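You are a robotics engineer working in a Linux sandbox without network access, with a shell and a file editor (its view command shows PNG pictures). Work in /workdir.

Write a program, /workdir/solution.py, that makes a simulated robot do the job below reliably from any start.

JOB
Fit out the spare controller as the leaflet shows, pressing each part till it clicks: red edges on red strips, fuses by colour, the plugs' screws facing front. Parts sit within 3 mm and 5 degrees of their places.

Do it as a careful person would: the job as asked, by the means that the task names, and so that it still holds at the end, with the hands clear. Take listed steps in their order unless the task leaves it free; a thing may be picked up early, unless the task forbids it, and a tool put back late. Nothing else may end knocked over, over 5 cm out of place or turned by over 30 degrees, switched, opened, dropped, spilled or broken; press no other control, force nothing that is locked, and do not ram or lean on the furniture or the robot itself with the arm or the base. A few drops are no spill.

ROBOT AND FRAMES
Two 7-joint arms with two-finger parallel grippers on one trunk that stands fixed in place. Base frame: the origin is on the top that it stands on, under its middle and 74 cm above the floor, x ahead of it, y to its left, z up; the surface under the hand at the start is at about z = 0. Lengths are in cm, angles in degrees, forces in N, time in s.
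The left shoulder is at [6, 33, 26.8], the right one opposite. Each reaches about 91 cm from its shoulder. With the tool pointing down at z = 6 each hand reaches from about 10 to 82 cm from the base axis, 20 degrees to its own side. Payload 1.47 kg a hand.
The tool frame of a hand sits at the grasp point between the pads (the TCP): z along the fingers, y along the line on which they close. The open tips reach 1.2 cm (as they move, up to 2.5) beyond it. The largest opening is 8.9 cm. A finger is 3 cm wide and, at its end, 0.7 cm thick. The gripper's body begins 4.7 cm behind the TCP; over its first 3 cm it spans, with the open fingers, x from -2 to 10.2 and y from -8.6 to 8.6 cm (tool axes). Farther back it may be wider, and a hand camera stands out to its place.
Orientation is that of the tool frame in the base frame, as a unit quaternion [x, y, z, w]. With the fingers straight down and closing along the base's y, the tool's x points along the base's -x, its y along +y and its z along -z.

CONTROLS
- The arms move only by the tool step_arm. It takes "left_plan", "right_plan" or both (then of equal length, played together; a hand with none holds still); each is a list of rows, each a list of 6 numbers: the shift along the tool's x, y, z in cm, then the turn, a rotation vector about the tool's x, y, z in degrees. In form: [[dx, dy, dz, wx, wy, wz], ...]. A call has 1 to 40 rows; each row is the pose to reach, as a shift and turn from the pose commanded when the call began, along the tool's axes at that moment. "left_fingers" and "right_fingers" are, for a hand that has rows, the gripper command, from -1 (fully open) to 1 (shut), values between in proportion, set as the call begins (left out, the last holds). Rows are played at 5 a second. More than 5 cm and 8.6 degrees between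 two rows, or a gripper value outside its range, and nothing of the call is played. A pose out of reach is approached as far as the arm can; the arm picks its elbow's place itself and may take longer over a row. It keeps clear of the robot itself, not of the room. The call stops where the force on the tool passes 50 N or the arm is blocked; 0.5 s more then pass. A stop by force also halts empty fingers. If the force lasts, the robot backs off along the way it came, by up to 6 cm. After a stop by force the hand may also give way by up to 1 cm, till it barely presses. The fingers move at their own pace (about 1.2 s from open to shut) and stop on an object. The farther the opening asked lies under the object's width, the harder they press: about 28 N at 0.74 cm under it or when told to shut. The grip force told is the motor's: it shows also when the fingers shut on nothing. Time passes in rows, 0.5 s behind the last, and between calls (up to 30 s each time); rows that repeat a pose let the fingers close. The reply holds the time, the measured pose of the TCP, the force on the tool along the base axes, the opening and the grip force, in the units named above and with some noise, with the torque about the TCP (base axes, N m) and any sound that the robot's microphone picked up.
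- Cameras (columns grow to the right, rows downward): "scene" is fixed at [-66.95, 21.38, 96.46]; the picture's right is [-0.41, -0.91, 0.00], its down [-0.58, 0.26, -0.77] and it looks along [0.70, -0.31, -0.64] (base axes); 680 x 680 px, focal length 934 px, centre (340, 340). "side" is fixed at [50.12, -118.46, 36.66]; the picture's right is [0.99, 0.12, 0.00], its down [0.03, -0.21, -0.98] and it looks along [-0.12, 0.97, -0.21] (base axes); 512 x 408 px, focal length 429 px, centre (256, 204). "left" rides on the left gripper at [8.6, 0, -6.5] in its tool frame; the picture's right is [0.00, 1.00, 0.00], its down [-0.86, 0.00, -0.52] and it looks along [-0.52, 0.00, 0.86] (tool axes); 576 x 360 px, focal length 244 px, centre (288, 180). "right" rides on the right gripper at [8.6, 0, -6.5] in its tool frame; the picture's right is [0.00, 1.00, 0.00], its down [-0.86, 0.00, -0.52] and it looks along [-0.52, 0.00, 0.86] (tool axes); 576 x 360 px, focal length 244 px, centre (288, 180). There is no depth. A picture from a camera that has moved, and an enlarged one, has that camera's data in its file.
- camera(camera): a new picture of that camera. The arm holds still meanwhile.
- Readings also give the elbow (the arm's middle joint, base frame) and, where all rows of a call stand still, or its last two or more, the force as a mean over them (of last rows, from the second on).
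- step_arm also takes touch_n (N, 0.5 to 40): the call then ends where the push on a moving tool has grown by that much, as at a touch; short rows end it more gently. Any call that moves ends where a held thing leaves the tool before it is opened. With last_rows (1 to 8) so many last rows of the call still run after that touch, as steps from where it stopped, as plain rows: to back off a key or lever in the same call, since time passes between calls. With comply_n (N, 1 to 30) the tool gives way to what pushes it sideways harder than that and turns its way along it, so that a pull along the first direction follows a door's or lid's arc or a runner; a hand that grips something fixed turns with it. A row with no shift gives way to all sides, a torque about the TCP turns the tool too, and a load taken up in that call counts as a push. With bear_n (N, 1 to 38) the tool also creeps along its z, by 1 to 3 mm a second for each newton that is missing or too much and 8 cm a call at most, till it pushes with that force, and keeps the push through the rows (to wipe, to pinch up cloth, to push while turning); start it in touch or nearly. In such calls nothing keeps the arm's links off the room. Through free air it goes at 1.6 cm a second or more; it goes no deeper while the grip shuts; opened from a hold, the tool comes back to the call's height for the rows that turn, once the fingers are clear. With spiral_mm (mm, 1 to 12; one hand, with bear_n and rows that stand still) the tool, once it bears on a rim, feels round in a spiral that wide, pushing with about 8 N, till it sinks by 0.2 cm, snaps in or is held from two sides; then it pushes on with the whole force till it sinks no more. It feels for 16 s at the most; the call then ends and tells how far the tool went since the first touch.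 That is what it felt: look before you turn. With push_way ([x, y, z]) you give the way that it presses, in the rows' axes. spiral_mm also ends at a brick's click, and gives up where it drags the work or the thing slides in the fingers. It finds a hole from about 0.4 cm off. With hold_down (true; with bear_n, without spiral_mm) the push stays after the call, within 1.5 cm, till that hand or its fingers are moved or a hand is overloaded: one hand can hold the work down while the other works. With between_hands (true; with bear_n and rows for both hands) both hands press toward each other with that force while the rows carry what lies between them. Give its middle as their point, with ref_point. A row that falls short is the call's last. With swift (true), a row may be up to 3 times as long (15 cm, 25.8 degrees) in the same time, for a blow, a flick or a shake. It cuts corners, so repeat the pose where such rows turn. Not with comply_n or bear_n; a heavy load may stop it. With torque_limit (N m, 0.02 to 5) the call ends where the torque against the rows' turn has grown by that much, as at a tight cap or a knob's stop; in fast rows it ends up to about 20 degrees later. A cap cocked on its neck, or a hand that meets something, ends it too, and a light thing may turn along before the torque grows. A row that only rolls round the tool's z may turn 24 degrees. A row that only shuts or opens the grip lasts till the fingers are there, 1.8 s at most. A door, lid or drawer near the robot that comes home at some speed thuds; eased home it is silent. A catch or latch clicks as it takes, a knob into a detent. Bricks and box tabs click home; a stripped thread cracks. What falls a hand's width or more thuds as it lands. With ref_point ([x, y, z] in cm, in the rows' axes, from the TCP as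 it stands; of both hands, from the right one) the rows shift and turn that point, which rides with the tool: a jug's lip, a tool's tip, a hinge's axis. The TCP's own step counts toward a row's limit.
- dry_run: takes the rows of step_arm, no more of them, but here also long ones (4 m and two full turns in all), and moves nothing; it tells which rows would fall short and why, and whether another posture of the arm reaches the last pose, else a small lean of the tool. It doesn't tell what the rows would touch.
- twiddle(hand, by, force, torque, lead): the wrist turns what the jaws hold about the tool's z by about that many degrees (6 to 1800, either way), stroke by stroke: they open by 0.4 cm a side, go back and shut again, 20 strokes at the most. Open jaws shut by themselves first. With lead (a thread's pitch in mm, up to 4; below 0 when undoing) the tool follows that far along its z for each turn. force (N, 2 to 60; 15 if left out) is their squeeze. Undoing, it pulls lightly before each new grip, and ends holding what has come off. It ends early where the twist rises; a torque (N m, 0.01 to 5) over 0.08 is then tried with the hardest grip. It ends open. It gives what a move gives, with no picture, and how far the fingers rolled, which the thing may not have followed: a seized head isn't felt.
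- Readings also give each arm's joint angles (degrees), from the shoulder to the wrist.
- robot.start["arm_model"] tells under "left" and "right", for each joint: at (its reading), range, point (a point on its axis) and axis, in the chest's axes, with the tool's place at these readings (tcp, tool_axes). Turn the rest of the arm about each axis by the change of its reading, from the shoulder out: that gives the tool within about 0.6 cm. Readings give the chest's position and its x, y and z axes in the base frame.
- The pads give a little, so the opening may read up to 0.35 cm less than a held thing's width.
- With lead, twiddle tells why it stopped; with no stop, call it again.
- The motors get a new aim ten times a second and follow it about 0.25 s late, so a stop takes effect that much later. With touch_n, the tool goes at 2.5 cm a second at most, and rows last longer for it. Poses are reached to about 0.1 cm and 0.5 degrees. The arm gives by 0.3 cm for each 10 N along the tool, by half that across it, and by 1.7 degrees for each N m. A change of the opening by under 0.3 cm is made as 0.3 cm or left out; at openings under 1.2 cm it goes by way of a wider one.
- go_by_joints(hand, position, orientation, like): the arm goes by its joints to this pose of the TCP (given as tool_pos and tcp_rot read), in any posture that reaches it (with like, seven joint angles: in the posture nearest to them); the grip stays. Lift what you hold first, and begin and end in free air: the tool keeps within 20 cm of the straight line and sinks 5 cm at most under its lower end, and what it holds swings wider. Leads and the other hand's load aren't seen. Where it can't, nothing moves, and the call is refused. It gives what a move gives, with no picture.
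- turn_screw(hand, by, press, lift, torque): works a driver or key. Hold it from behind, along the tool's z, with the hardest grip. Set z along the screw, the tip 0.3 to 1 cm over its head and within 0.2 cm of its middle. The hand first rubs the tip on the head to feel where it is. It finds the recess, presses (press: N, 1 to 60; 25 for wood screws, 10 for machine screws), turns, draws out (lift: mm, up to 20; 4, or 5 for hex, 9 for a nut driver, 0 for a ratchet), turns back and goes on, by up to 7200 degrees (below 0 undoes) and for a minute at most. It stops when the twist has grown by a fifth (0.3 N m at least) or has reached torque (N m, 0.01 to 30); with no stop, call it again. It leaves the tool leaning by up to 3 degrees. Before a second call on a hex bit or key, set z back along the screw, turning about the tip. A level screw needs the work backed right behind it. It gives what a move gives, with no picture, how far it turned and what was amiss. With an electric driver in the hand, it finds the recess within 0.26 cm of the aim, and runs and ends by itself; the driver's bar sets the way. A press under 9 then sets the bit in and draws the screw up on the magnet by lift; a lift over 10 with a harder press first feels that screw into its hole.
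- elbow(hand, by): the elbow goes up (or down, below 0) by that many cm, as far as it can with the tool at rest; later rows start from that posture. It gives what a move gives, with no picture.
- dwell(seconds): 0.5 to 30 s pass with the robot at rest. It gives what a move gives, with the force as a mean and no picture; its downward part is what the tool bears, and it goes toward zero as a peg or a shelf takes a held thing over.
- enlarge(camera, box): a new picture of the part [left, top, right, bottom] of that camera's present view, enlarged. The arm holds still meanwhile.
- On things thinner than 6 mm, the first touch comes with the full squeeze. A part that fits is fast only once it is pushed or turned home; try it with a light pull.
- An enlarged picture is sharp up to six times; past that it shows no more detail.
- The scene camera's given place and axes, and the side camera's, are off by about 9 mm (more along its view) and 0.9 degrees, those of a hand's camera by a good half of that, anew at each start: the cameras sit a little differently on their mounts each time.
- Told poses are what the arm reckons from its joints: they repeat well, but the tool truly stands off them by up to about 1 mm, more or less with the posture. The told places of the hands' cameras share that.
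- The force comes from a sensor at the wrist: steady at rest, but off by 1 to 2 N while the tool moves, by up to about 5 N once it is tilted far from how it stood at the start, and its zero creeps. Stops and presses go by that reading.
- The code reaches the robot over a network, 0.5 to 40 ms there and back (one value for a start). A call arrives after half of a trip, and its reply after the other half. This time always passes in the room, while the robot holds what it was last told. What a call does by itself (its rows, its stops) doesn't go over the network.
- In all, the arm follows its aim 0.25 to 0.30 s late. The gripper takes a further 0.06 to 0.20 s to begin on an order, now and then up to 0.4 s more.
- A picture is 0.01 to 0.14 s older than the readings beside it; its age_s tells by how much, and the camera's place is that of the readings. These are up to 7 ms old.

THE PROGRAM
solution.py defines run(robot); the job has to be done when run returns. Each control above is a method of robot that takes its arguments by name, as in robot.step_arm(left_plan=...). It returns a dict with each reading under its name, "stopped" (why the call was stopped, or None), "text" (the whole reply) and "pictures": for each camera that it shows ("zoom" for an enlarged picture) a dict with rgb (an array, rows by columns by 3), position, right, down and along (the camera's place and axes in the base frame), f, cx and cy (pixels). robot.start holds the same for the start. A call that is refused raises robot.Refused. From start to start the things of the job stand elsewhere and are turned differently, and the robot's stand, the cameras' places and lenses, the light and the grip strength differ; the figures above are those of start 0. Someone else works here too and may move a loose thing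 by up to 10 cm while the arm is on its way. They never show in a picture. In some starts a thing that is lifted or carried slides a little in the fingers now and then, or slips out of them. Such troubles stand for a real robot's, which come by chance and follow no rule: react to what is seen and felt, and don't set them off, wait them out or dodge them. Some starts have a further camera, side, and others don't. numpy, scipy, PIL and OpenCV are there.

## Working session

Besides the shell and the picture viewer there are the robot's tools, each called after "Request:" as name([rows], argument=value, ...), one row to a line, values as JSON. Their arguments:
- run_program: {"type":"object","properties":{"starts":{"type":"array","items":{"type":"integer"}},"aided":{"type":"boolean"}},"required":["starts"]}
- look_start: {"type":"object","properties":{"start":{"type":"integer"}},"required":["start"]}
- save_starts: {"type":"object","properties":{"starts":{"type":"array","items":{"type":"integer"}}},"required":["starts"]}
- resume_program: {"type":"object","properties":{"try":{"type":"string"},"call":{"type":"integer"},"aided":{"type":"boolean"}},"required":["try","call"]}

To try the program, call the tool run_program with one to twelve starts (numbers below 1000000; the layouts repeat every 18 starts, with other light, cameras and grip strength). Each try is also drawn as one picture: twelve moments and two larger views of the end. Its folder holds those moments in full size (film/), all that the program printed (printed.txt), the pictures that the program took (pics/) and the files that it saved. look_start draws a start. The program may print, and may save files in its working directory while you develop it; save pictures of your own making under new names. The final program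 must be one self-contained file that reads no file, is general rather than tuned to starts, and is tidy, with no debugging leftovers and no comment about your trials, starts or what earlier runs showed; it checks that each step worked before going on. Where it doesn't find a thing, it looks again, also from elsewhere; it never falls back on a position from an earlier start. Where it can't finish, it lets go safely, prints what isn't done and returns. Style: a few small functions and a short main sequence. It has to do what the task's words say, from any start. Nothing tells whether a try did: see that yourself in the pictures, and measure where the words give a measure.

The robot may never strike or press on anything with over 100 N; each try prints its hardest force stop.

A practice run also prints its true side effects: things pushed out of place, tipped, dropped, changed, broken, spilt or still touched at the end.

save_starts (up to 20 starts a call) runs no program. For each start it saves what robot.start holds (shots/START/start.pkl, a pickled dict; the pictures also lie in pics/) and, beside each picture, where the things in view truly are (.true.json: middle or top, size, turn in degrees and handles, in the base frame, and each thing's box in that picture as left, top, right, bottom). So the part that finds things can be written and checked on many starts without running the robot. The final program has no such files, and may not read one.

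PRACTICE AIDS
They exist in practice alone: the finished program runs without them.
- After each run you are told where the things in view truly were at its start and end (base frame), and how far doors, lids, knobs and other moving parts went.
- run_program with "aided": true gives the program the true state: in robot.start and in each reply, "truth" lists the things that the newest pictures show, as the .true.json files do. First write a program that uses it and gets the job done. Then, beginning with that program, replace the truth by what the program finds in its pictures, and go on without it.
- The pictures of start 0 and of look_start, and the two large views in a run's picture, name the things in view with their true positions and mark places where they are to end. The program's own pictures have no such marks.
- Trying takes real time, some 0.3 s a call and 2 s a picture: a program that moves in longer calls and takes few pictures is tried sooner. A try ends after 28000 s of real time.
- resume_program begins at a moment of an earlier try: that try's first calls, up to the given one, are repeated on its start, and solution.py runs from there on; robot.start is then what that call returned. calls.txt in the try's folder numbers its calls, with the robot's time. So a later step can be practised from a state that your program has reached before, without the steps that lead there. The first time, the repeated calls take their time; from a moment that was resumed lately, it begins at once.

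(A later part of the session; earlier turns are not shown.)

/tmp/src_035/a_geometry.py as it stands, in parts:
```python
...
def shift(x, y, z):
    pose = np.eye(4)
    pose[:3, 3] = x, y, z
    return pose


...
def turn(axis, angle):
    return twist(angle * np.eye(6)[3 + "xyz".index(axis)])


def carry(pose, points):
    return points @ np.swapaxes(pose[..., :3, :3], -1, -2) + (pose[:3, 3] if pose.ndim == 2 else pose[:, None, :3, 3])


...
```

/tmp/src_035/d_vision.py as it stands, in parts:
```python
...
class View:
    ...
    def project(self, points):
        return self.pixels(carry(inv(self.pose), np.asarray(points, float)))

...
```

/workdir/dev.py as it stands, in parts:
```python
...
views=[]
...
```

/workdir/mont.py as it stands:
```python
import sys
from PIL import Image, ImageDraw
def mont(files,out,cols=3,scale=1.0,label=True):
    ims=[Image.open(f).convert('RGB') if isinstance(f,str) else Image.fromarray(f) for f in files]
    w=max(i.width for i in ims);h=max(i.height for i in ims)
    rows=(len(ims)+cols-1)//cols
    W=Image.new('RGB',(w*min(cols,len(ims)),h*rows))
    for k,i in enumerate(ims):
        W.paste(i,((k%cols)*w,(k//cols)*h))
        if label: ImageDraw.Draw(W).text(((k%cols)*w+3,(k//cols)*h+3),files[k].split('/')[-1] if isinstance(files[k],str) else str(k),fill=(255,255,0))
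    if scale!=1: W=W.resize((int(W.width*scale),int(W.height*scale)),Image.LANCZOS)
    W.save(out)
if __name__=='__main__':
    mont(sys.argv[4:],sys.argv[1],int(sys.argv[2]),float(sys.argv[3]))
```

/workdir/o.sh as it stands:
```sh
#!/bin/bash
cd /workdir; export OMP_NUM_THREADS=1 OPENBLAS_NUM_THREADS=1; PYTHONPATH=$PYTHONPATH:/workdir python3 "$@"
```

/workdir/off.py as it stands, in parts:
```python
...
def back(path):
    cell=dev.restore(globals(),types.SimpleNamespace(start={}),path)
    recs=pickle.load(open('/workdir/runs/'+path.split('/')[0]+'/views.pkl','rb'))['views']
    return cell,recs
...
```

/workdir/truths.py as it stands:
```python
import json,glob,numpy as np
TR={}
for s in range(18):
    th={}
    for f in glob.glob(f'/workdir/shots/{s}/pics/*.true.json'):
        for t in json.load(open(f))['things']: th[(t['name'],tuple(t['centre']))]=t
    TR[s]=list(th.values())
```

View /workdir/v/a.png

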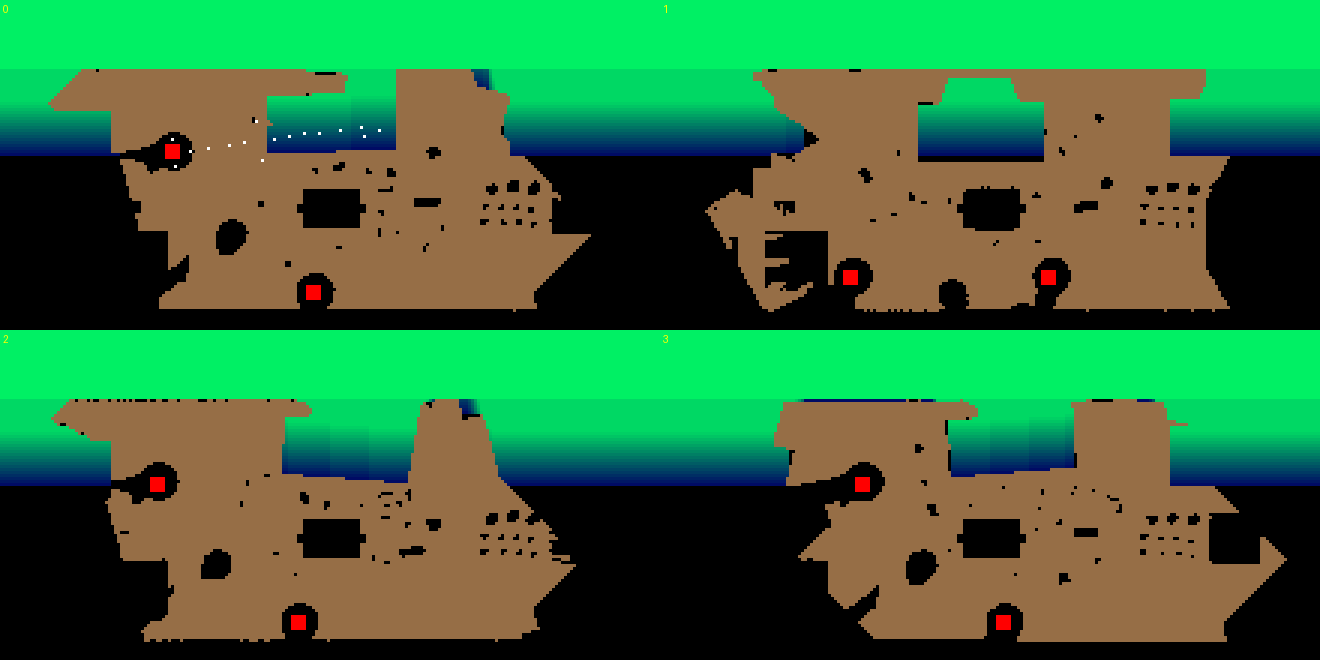

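View /workdir/runs/038_start22/film/07_713s.png

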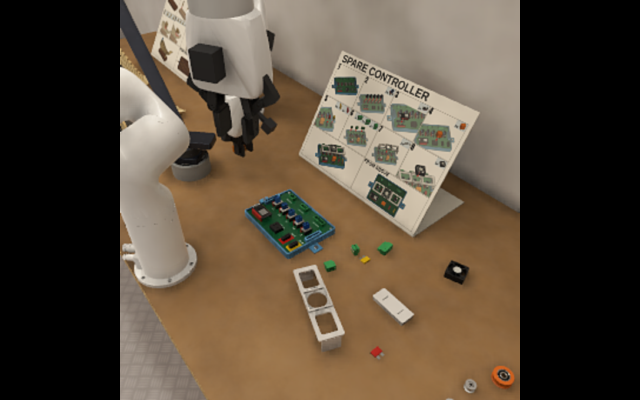

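```bash
cd /workdir; cat > t.py <<'E'
from off import *
from truths import TR
for s in (0,4,13,6): print([t for t in TR[s] if 'leaflet' in t['name']][:1])
print({t['name']:(t['size'],t['centre']) for s in range(18) for t in TR[s] if not any(k in t['name'] for k in ('driver','plug','fuse','fan','relay','processor'))})
cell,recs=back('038_start22/ck06')
t=[t for t in TR[4] if t['name']=='controller leaflet'][0]
T=shift(*t['centre'][:2],0)@turn('z',t['yaw']);sx,sy,sz=t['size']
ims=[]
for v in cell.views[::5]:
    im=v.rgb.copy()
    for y,z,col in((-sy/2,0,(255,0,0)),(sy/2,0,(0,255,0)),(sy/2,sz,(0,0,255)),(0,sz,(255,0,255)),(sy/4,sz,(0,255,255))):
        p=v.project(carry(T,np.array([[-sx/2,y,z],[sx/2,y,z]])))
        cv2.line(im,tuple(p[0].astype(int).tolist()),tuple(p[1].astype(int).tolist()),col,1)
    ims.append(im)
mont(ims[:4],'v/a.png',2,1)
E
./o.sh t.py
```

```text
[{'name': 'controller leaflet', 'centre': [56.4, -1.9, 13.3], 'size': [42.0, 19.3, 26.5], 'yaw': -54.0, 'tilt': 0, 'foot_top_z': [0.0, 26.5], 'box': [139, 0, 576, 360]}]
[{'name': 'controller leaflet', 'centre': [49.0, 3.0, 13.3], 'size': [42.0, 19.3, 26.5], 'yaw': -43.0, 'tilt': 0, 'foot_top_z': [0.0, 26.5], 'box': [212, 0, 576, 360]}]
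[{'name': 'controller leaflet', 'centre': [60.9, -14.4, 13.3], 'size': [42.0, 19.3, 26.5], 'yaw': -93.0, 'tilt': 0, 'foot_top_z': [0.0, 26.5], 'box': [0, 101, 340, 360]}]
[{'name': 'controller leaflet', 'centre': [51.2, 4.7, 13.3], 'size': [42.0, 19.3, 26.5], 'yaw': -42.0, 'tilt': 0, 'foot_top_z': [0.0, 26.5], 'box': [141, 0, 576, 360]}]
{'controller leaflet': ([42.0, 19.3, 26.5], [59.8, -15.2, 13.3]), 'spacer': ([1.6, 1.6, 1.0], [23.8, -69.5, 0.5]), 'belt idler': ([1.8, 1.8, 1.2], [24.0, -63.5, 0.6])}
```

View /workdir/v/a.png

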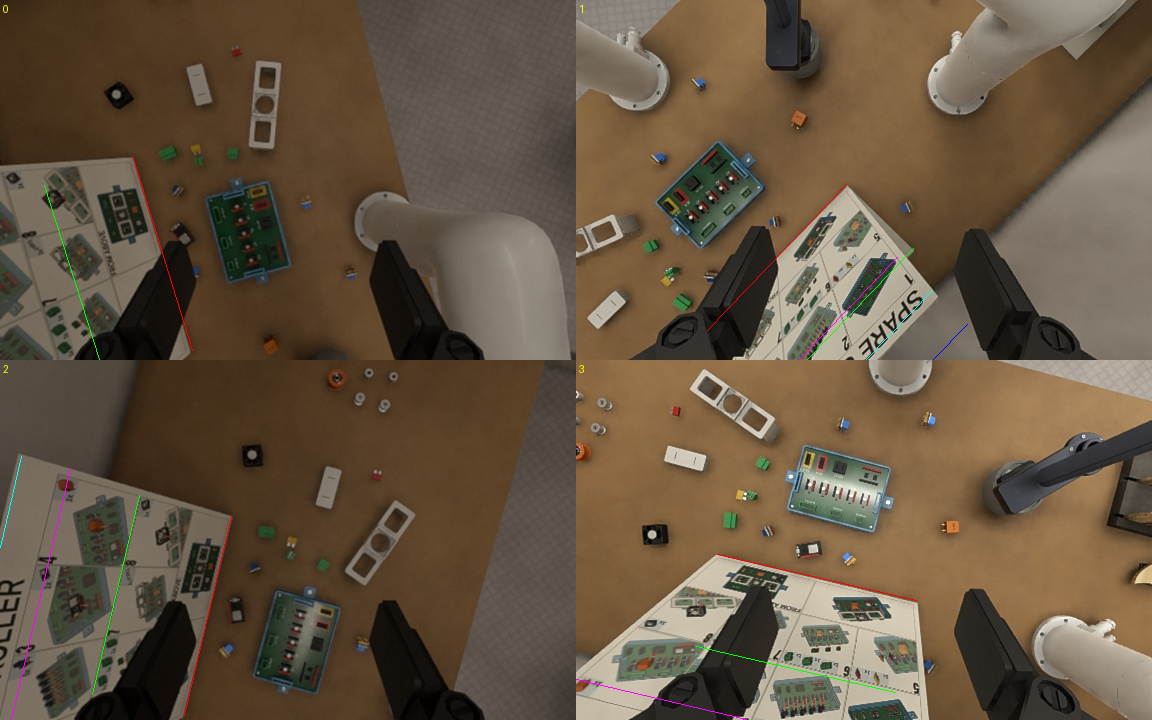

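```bash
cd /workdir; sed -n '/===== yellow/,/TROUBLE yellow/p' runs/038_start35/dbg.txt | grep '\[o'; n=$(sed -n '/===== yellow/,/TROUBLE yellow/p' runs/038_start35/dbg.txt | grep '\[o' | tr -d ' []' | head -4); python3 mont.py v/a.png 3 .75 $(for k in $n; do ls runs/038_start35/${k}_*; done)
```

```text
   [o056]
   [o057]
   [o058]
   [o059]
   [o060]
```

View /workdir/v/a.png

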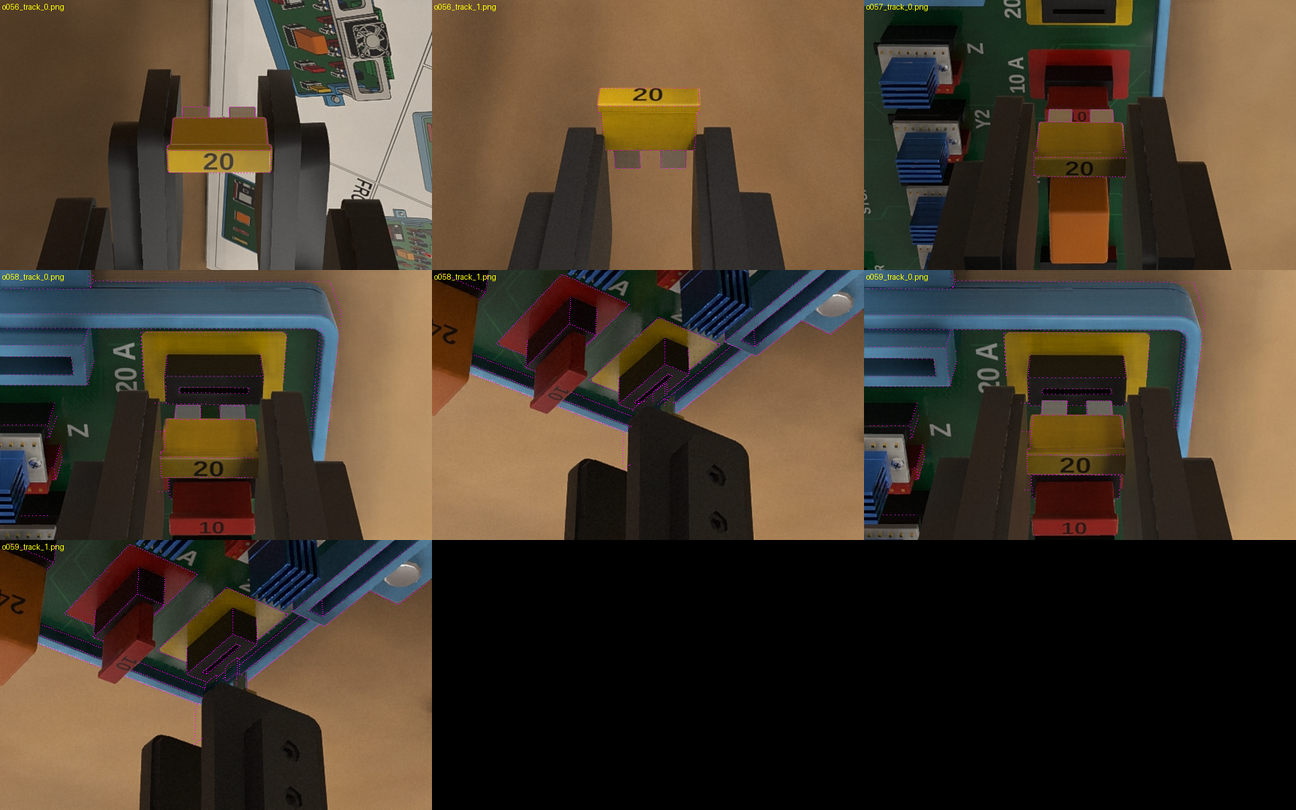

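```bash
cd /workdir; wc -l src/*; cat src/a_geometry.py src/b_models.py src/b_parts.py
```

```text
  114 src/a_geometry.py
   93 src/b_models.py
   73 src/b_parts.py
  276 src/c_arm.py
  231 src/d_vision.py
   41 src/e_cell.py
  133 src/f_survey.py
   82 src/g_finding.py
  279 src/h_handling.py
  160 src/i_fitting.py
 1482 total
"""Fits out the spare controller: drivers, processor, relay, fuses, plugs, fan bridge and fan.

Everything is modelled as coloured boxes. The hand cameras are calibrated on the controller, and a
part is located by fitting its model to enlarged pictures. A part that lies on its side is passed
from one hand to the other to bring it upright. Lengths are in cm, angles in degrees, and poses are
4 x 4 matrices in the base frame unless their name says otherwise.
"""
import collections
import functools
import itertools

import cv2
import numpy as np
from numpy.linalg import inv, norm
from scipy import ndimage
from scipy.optimize import least_squares
from scipy.spatial.transform import Rotation


class Trouble(Exception):
    """A step could not be planned, or its check failed."""


# ---------------------------------------------------------------- poses and boxes

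def shift(x, y, z):
    pose = np.eye(4)
    pose[:3, 3] = x, y, z
    return pose


def twist(six):
    """The pose given by a shift and a rotation vector."""
    pose = shift(*six[:3])
    pose[:3, :3] = Rotation.from_rotvec(six[3:], degrees=True).as_matrix()
    return pose


def untwist(pose):
    return np.r_[pose[:3, 3], Rotation.from_matrix(pose[:3, :3]).as_rotvec(degrees=True)]


def turn(axis, angle):
    return twist(angle * np.eye(6)[3 + "xyz".index(axis)])


def carry(pose, points):
    return points @ np.swapaxes(pose[..., :3, :3], -1, -2) + (pose[:3, 3] if pose.ndim == 2 else pose[:, None, :3, 3])


def heading(vector):
    return np.degrees(np.arctan2(vector[1], vector[0]))


PALETTE = dict(table=(135, 103, 72), red=(185, 50, 46), blue=(35, 80, 150), tray=(90, 150, 205),
               green=(65, 160, 95), pcb=(35, 90, 55), black=(42, 42, 42), white=(200, 200, 196),
               gold=(170, 135, 60), orange=(215, 115, 45), yellow=(212, 168, 42), metal=(170, 170, 168))
COLOURS = list(PALETTE)


def box(colour, x, y, dx, dy, bottom, top):
    return [(COLOURS.index(colour), x - dx / 2, y - dy / 2, bottom, x + dx / 2, y + dy / 2, top)]


def boxes(colour, xs, ys, dx, dy, bottom, top):
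    return [box(colour, x, y, dx, dy, bottom, top)[0] for x in xs for y in ys]


def walls(colour, x, y, outer, inner, bottom, top):
    """Four walls round a rectangular hole."""
    (ox, oy), (ix, iy) = outer, inner
    return (boxes(colour, x + BOTH * (ox + ix) / 4, [y], (ox - ix) / 2, oy, bottom, top)
            + boxes(colour, [x], y + BOTH * (oy + iy) / 4, ix, (oy - iy) / 2, bottom, top))


def row(count, pitch):
    return (np.arange(count) - (count - 1) / 2) * pitch


BOTH = row(2, 2)


class Model:
    """A rigid thing made of coloured boxes."""

    def __init__(self, pieces):
        pieces = np.array(pieces, float)
        self.colour, self.low, self.high = pieces[:, 0].astype(int), pieces[:, 1:4], pieces[:, 4:]
        self.middle = (self.low.min(0) + self.high.max(0)) / 2
        self.size = self.high.max(0) - self.low.min(0)
        self.corners = np.vstack([list(itertools.product(*zip(low, high))) for low, high in zip(self.low, self.high)])

    def hull(self):
        """One box round it all."""
        return Model([[0, *self.low.min(0), *self.high.max(0)]])

    @functools.lru_cache
    def skin(self, spacing):
        """Points on the faces of all boxes."""
        points = []
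        for low, high in zip(self.low, self.high):
            steps = [np.linspace(0, 1, int(np.ceil(length / spacing)) + 1) for length in high - low]
            grid = np.array(list(itertools.product(*steps)))
            points.append(low + grid[((grid == 0) | (grid == 1)).any(1)] * (high - low))
        return np.vstack(points)

    def distance(self, points):
        """How far points lie outside the boxes (negative inside)."""
        best = np.full(points.shape[:-1], np.inf)
        for low, high in zip(self.low, self.high):
            out = np.maximum(low - points, points - high)
            best = np.minimum(best, norm(np.maximum(out, 0), axis=-1) + np.minimum(out.max(-1), 0))
        return best
# ---------------------------------------------------------------- the things of the job
# The controller's frame has x to the right and y to the back, as in the leaflet's view from above.
# A part's frame is turned like the controller's once the part is fitted, with z = 0 at its lowest point.

PCB_TOP = 1.2
DRIVER_X = row(5, 2.8)
PLUG_X = {3: -5.6, 4: -0.8, 6: 5.0}
FUSE_X = dict(red=4.6, yellow=7.4)


def controller_model():
    z = PCB_TOP
    pieces = box("pcb", 0, 0, 17.3, 12.7, 0, z + .03) + walls("tray", 0, 0, (18, 13.4), (17.3, 12.7), 0, 1.58)
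    pieces += boxes("tray", BOTH * 10.1, [0], 2.2, 2.4, 0, .4) + boxes("metal", DRIVER_X, [.8], .45, .45, z, 1.95)
    for colour, side in (("red", -1), ("black", 1)):
        pieces += boxes(colour, DRIVER_X + side * .635, [.8], .377, 2.144, z, 2.05)
        pieces += box(colour, -5.4, -4 + side * 1.27, 3.92, .377, z, 2.05)
        pieces += walls("black", .8 + side * .6, -4, (1.2, 2.1), (.135, 1.045), z, 2.2)
        pieces += walls("tray", side * 8.1, .8, (1.0, 4.19), (.44, 3.635), z, 2.2)
    for poles, x in PLUG_X.items():
        pieces += walls("green", x, 5, (poles * .508 + .19, 1.095), (poles * .508 - .125, .775), z, 2.1)
    for colour, x in FUSE_X.items():
        pieces += walls("black", x, -4, (.745, 2.09), (.14, 1.52), z, 2.09) + box(colour, x, -4, 1.935, 3.23, z, z + .035)
    return Model(pieces)


def driver_model():
    return Model(box("red", -.637, 0, .286, 2.03, .58, 1.0) + box("black", .637, 0, .286, 2.03, .58, .83)
                 + box("white", .143, 0, 1.274, 2.03, .83, 1.0) + box("blue", 0, 0, .87, 1.3, 1.0, 2.29)
                 + boxes("gold", BOTH * .635, row(8, .254), .07, .07, 0, .58))


def processor_model():
    return Model(box("black", 0, 0, 4.99, 2.85, .84, 1.0) + box("red", 0, -1.27, 3.83, .33, .59, 1.01)
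                 + box("black", 0, 1.27, 3.83, .26, .59, .84) + box("metal", .9, 0, 1.8, 1.6, 1.0, 1.3)
                 + box("metal", -2.25, 0, .69, .87, 1.0, 1.27) + boxes("gold", row(15, .254), BOTH * 1.27, .07, .07, 0, .59))


def relay_model():
    return Model(box("orange", 0, 0, 2.27, 1.72, .82, 3.19) + boxes("gold", BOTH * .6, BOTH * .3, .07, .36, 0, .82))


def fuse_model(colour):
    return Model(box(colour, 0, 0, .36, 1.78, .655, 1.71) + box(colour, 0, 0, .5, 1.88, 1.71, 1.885)
                 + boxes("metal", [0], BOTH * .46, .07, .517, 0, .655))


def plug_model(poles):
    length, xs = poles * .508, row(poles, .508)
    return Model(box("green", 0, 0, length - .015, 1.285, .78, 2.06) + box("green", 0, 0, length - .19, .7, 0, .78)
                 + boxes("metal", xs, [-.69], .28, .1, 1.3, 1.58) + boxes("black", xs, [.105], .32, .4, 2.0, 2.063))


def bridge_model():
    return Model(boxes("white", BOTH * 8.1, [0], .37, 3.52, 0, 3.5) + boxes("white", BOTH * 7.8, [0], 1.02, 4.82, 3.5, 3.8)
                 + boxes("white", [0], BOTH * 1.98, 14.58, .86, 3.5, 3.8) + boxes("white", BOTH * 2.5, [0], 1.26, 3.1, 3.5, 3.8)
                 + walls("white", 0, 0, (4.68, 4.68), (4.08, 4.08), 3.8, 4.3))


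def fan_model():
    return Model(box("black", 0, 0, 3.99, 3.99, 0, 1.48) + boxes("white", [0], [0], 1.45, .8, 1.48, 1.49)
                 + boxes("white", [0], [0], .8, 1.45, 1.48, 1.49))


CONTROLLER = controller_model()
LITTER = Model(box("table", 0, 0, 400, 400, -10, 4.4))     # the layer in which loose parts may lie
LEAFLET_HEIGHT, LEAFLET_SLOPE = 27, 1.45


# ---------------------------------------------------------------- the robot's own shape

DOWN = turn("y", 180)
CAMERA = np.array([[0, -.856, -.517, 8.62], [1, 0, 0, 0], [0, -.517, .856, -6.5], [0, 0, 0, 1]])
FULL_OPENING = 8.9
MAST = Model(box("black", 0, 0, 9.8, 6, 0, 9) + box("black", 0, 0, 6, 9.8, 0, 9) + box("black", 0, 0, 8, 8, 0, 9)
             + box("black", -2, 0, 18.5, 5.4, 8.5, 12) + box("black", -2, 0, 6, 4.4, 12, 40) + box("black", -6, 0, 10, 6, 40, 90))
PALM = Model(box("white", 0, 0, 6.4, 9, -8, -4) + box("white", 0, 0, 7.6, 10.4, -18, -8)
             + box("black", -4.9, 0, 2.6, 3.6, -12.3, -8) + box("black", 8.9, 0, 3.4, 3.2, -10.2, -6.4))


def tip_length(opening):
    """How far the finger tips reach beyond the TCP; the linkage swings them forward as they shut."""
    return np.sqrt(5.5 ** 2 - (opening / 2 - .9) ** 2) - 3


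@functools.lru_cache
def finger_model(opening, travel=0):
    """Both fingers; `travel` adds the room that each sweeps as it shuts."""
    half, tip = opening / 2, tip_length(opening)
    return Model(boxes("black", [0], BOTH * (half + .33 - travel / 2), 3.1, .66 + travel, tip - 4, tip)
                 + boxes("black", [0], BOTH * (half + 1), 1.6, .7, tip - 4, tip - .45)
                 + boxes("black", [0], BOTH * (half + 1.4), 3.1, 2.4, tip - 6.5, tip - 4)
                 + boxes("black", [0], BOTH * (half + 3.3), 1.4, 1.6, tip - 9, tip - 4.5))
# ---------------------------------------------------------------- parts and ways to hold them

class Grip:
    """The tool's pose in the part's frame, and the width that the fingers close on."""

    def __init__(self, tool, width, cost):
        self.tool, self.width, self.cost = tool, width, cost


def grip_at(axis, width, tip, lean, flip, cost):
    """Fingers closing along the part's x or y, their tips at `tip`, leaning away from straight down."""
    tool = shift(*tip) @ turn("z", 90 * (axis == "x")) @ turn("y", lean) @ DOWN @ turn("z", 180 * flip)
    return Grip(tool @ shift(0, 0, -tip_length(width)), width, cost)


def top_grips(*ways):
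    """Grips for fitting, from (axis, width, height of the tips), the best first."""
    return [grip_at(axis, width, (0, 0, height), 0, flip, k) for k, (axis, width, height) in enumerate(ways) for flip in (0, 1)]


def low_grips(ceiling, *ways, leans=(90, 105)):
    """Grips from the side or from below that leave the part free above `ceiling`, from (axis, width, reach past the middle)."""
    grips = []
    for (axis, width, reach), flip in itertools.product(ways, (0, 1)):
        grips.append(grip_at(axis, width, (0, 0, ceiling), 180, flip, 1))
        for side, lean in itertools.product(BOTH, leans):
            tip = turn("z", 90 * (axis == "x")) @ shift(-side * reach, 0, ceiling) @ turn("y", side * lean) @ shift(side * 1.55, 0, 0)
            grips.append(grip_at(axis, width, tip[:3, 3], side * lean, flip, (lean - leans[0]) / 10))
    return grips


class Part:
    """A part: its seat on the controller, how deep it goes in, its ways to lie on the bench and to be held."""

    def __init__(self, name, colour, model, seat, depth, rests, top, low, symmetry=1, pad_x=(0,)):
        self.name, self.colour, self.model, self.depth, self.top, self.low = name, colour, model, depth, top, low
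        self.pads = np.array([(x, 0, model.high[:, 2].max()) for x in pad_x])   # where finger tips may press on it
        self.seats = [shift(*seat) @ turn("z", 360 * k / symmetry) for k in range(symmetry)]
        turns = [turn(axis, angle) for axis, angle in rests]
        self.rests = [shift(*-carry(t, model.middle)[:2], -carry(t, model.corners)[:, 2].min()) @ t for t in turns]
        sizes = (model.high - model.low)[model.colour == COLOURS.index(colour)]
        self.area = (sizes * np.roll(sizes, 1, 1)).sum() / 2    # how much of its colour shows, on average
        self.fitted = False
        self.left_at = None         # its pose, if it was left loose in its socket


def part_list():
    """The parts in the leaflet's order."""
    upright, upturned, sides = [("x", 0)], [("x", 180)], [("x", -90), ("x", 90), ("y", -90), ("y", 90)]
    parts = [Part(f"stepper driver {k + 1}", "blue", driver_model(), (x, .8, 1.47), .58,
                  [("y", -105), ("y", 105), ("x", -106), ("x", 106)] + upright + upturned,
                  top_grips(("y", 1.3, 1.15), ("y", 1.3, 1.5)), low_grips(1.2, ("y", 2.03, .5), ("x", 1.56, .7)))
             for k, x in enumerate(DRIVER_X)]
    parts.append(Part("processor board", "black", processor_model(), (-5.4, -4, 1.46), .59, upright + upturned,
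                      top_grips(("x", 5.05, .42), ("y", 2.85, .66)), low_grips(1.1, ("y", 2.85, 0)), pad_x=[-.3]))
    parts.append(Part("relay", "orange", relay_model(), (.8, -4, 1.38), .82, sides[::2] + upright + upturned,
                      top_grips(("x", 2.27, 1.6), ("x", 2.27, 2.2), ("y", 1.72, 2.2)), low_grips(1.85, ("x", 2.27, .55), ("y", 1.72, .8)),
                      symmetry=2))
    for colour, x in FUSE_X.items():
        fuse = Part(f"{colour} fuse", colour, fuse_model(colour), (x, -4, 1.435), .655, [("y", -87)],
                    top_grips(("y", 1.85, .9), ("y", 1.85, 1.42), ("x", .5, .9)), low_grips(1.2, ("y", 1.8, .2), leans=[87]), symmetry=2)
        fuse.rests.append(shift(0, 0, .5))
        parts.append(fuse)
    for poles, x in PLUG_X.items():
        length = poles * .508
        parts.append(Part(f"{poles}-pole plug", "green", plug_model(poles), (x, 5, 1.32), .78, upright + sides + upturned,
                          top_grips(("x", length, 1.05), ("x", length, 1.52), ("y", 1.3, 1.05)),
                          low_grips(1.27, ("x", length, .4), ("y", 1.3, length / 2 - .3))))
    parts.append(Part("fan bridge", "white", bridge_model(), (0, .8, 1.3), .9, upright + upturned + sides[:1],
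                      top_grips(("y", 4.82, 3.15)), [], symmetry=2, pad_x=BOTH * 2.2))
    parts.append(Part("fan", "black", fan_model(), (0, .8, 5.1), .5, upright + upturned,
                      top_grips(("x", 3.99, .7), ("y", 3.99, .7)), low_grips(1.2, ("x", 3.99, 0), ("y", 3.99, 0)), symmetry=4))
    return parts
```

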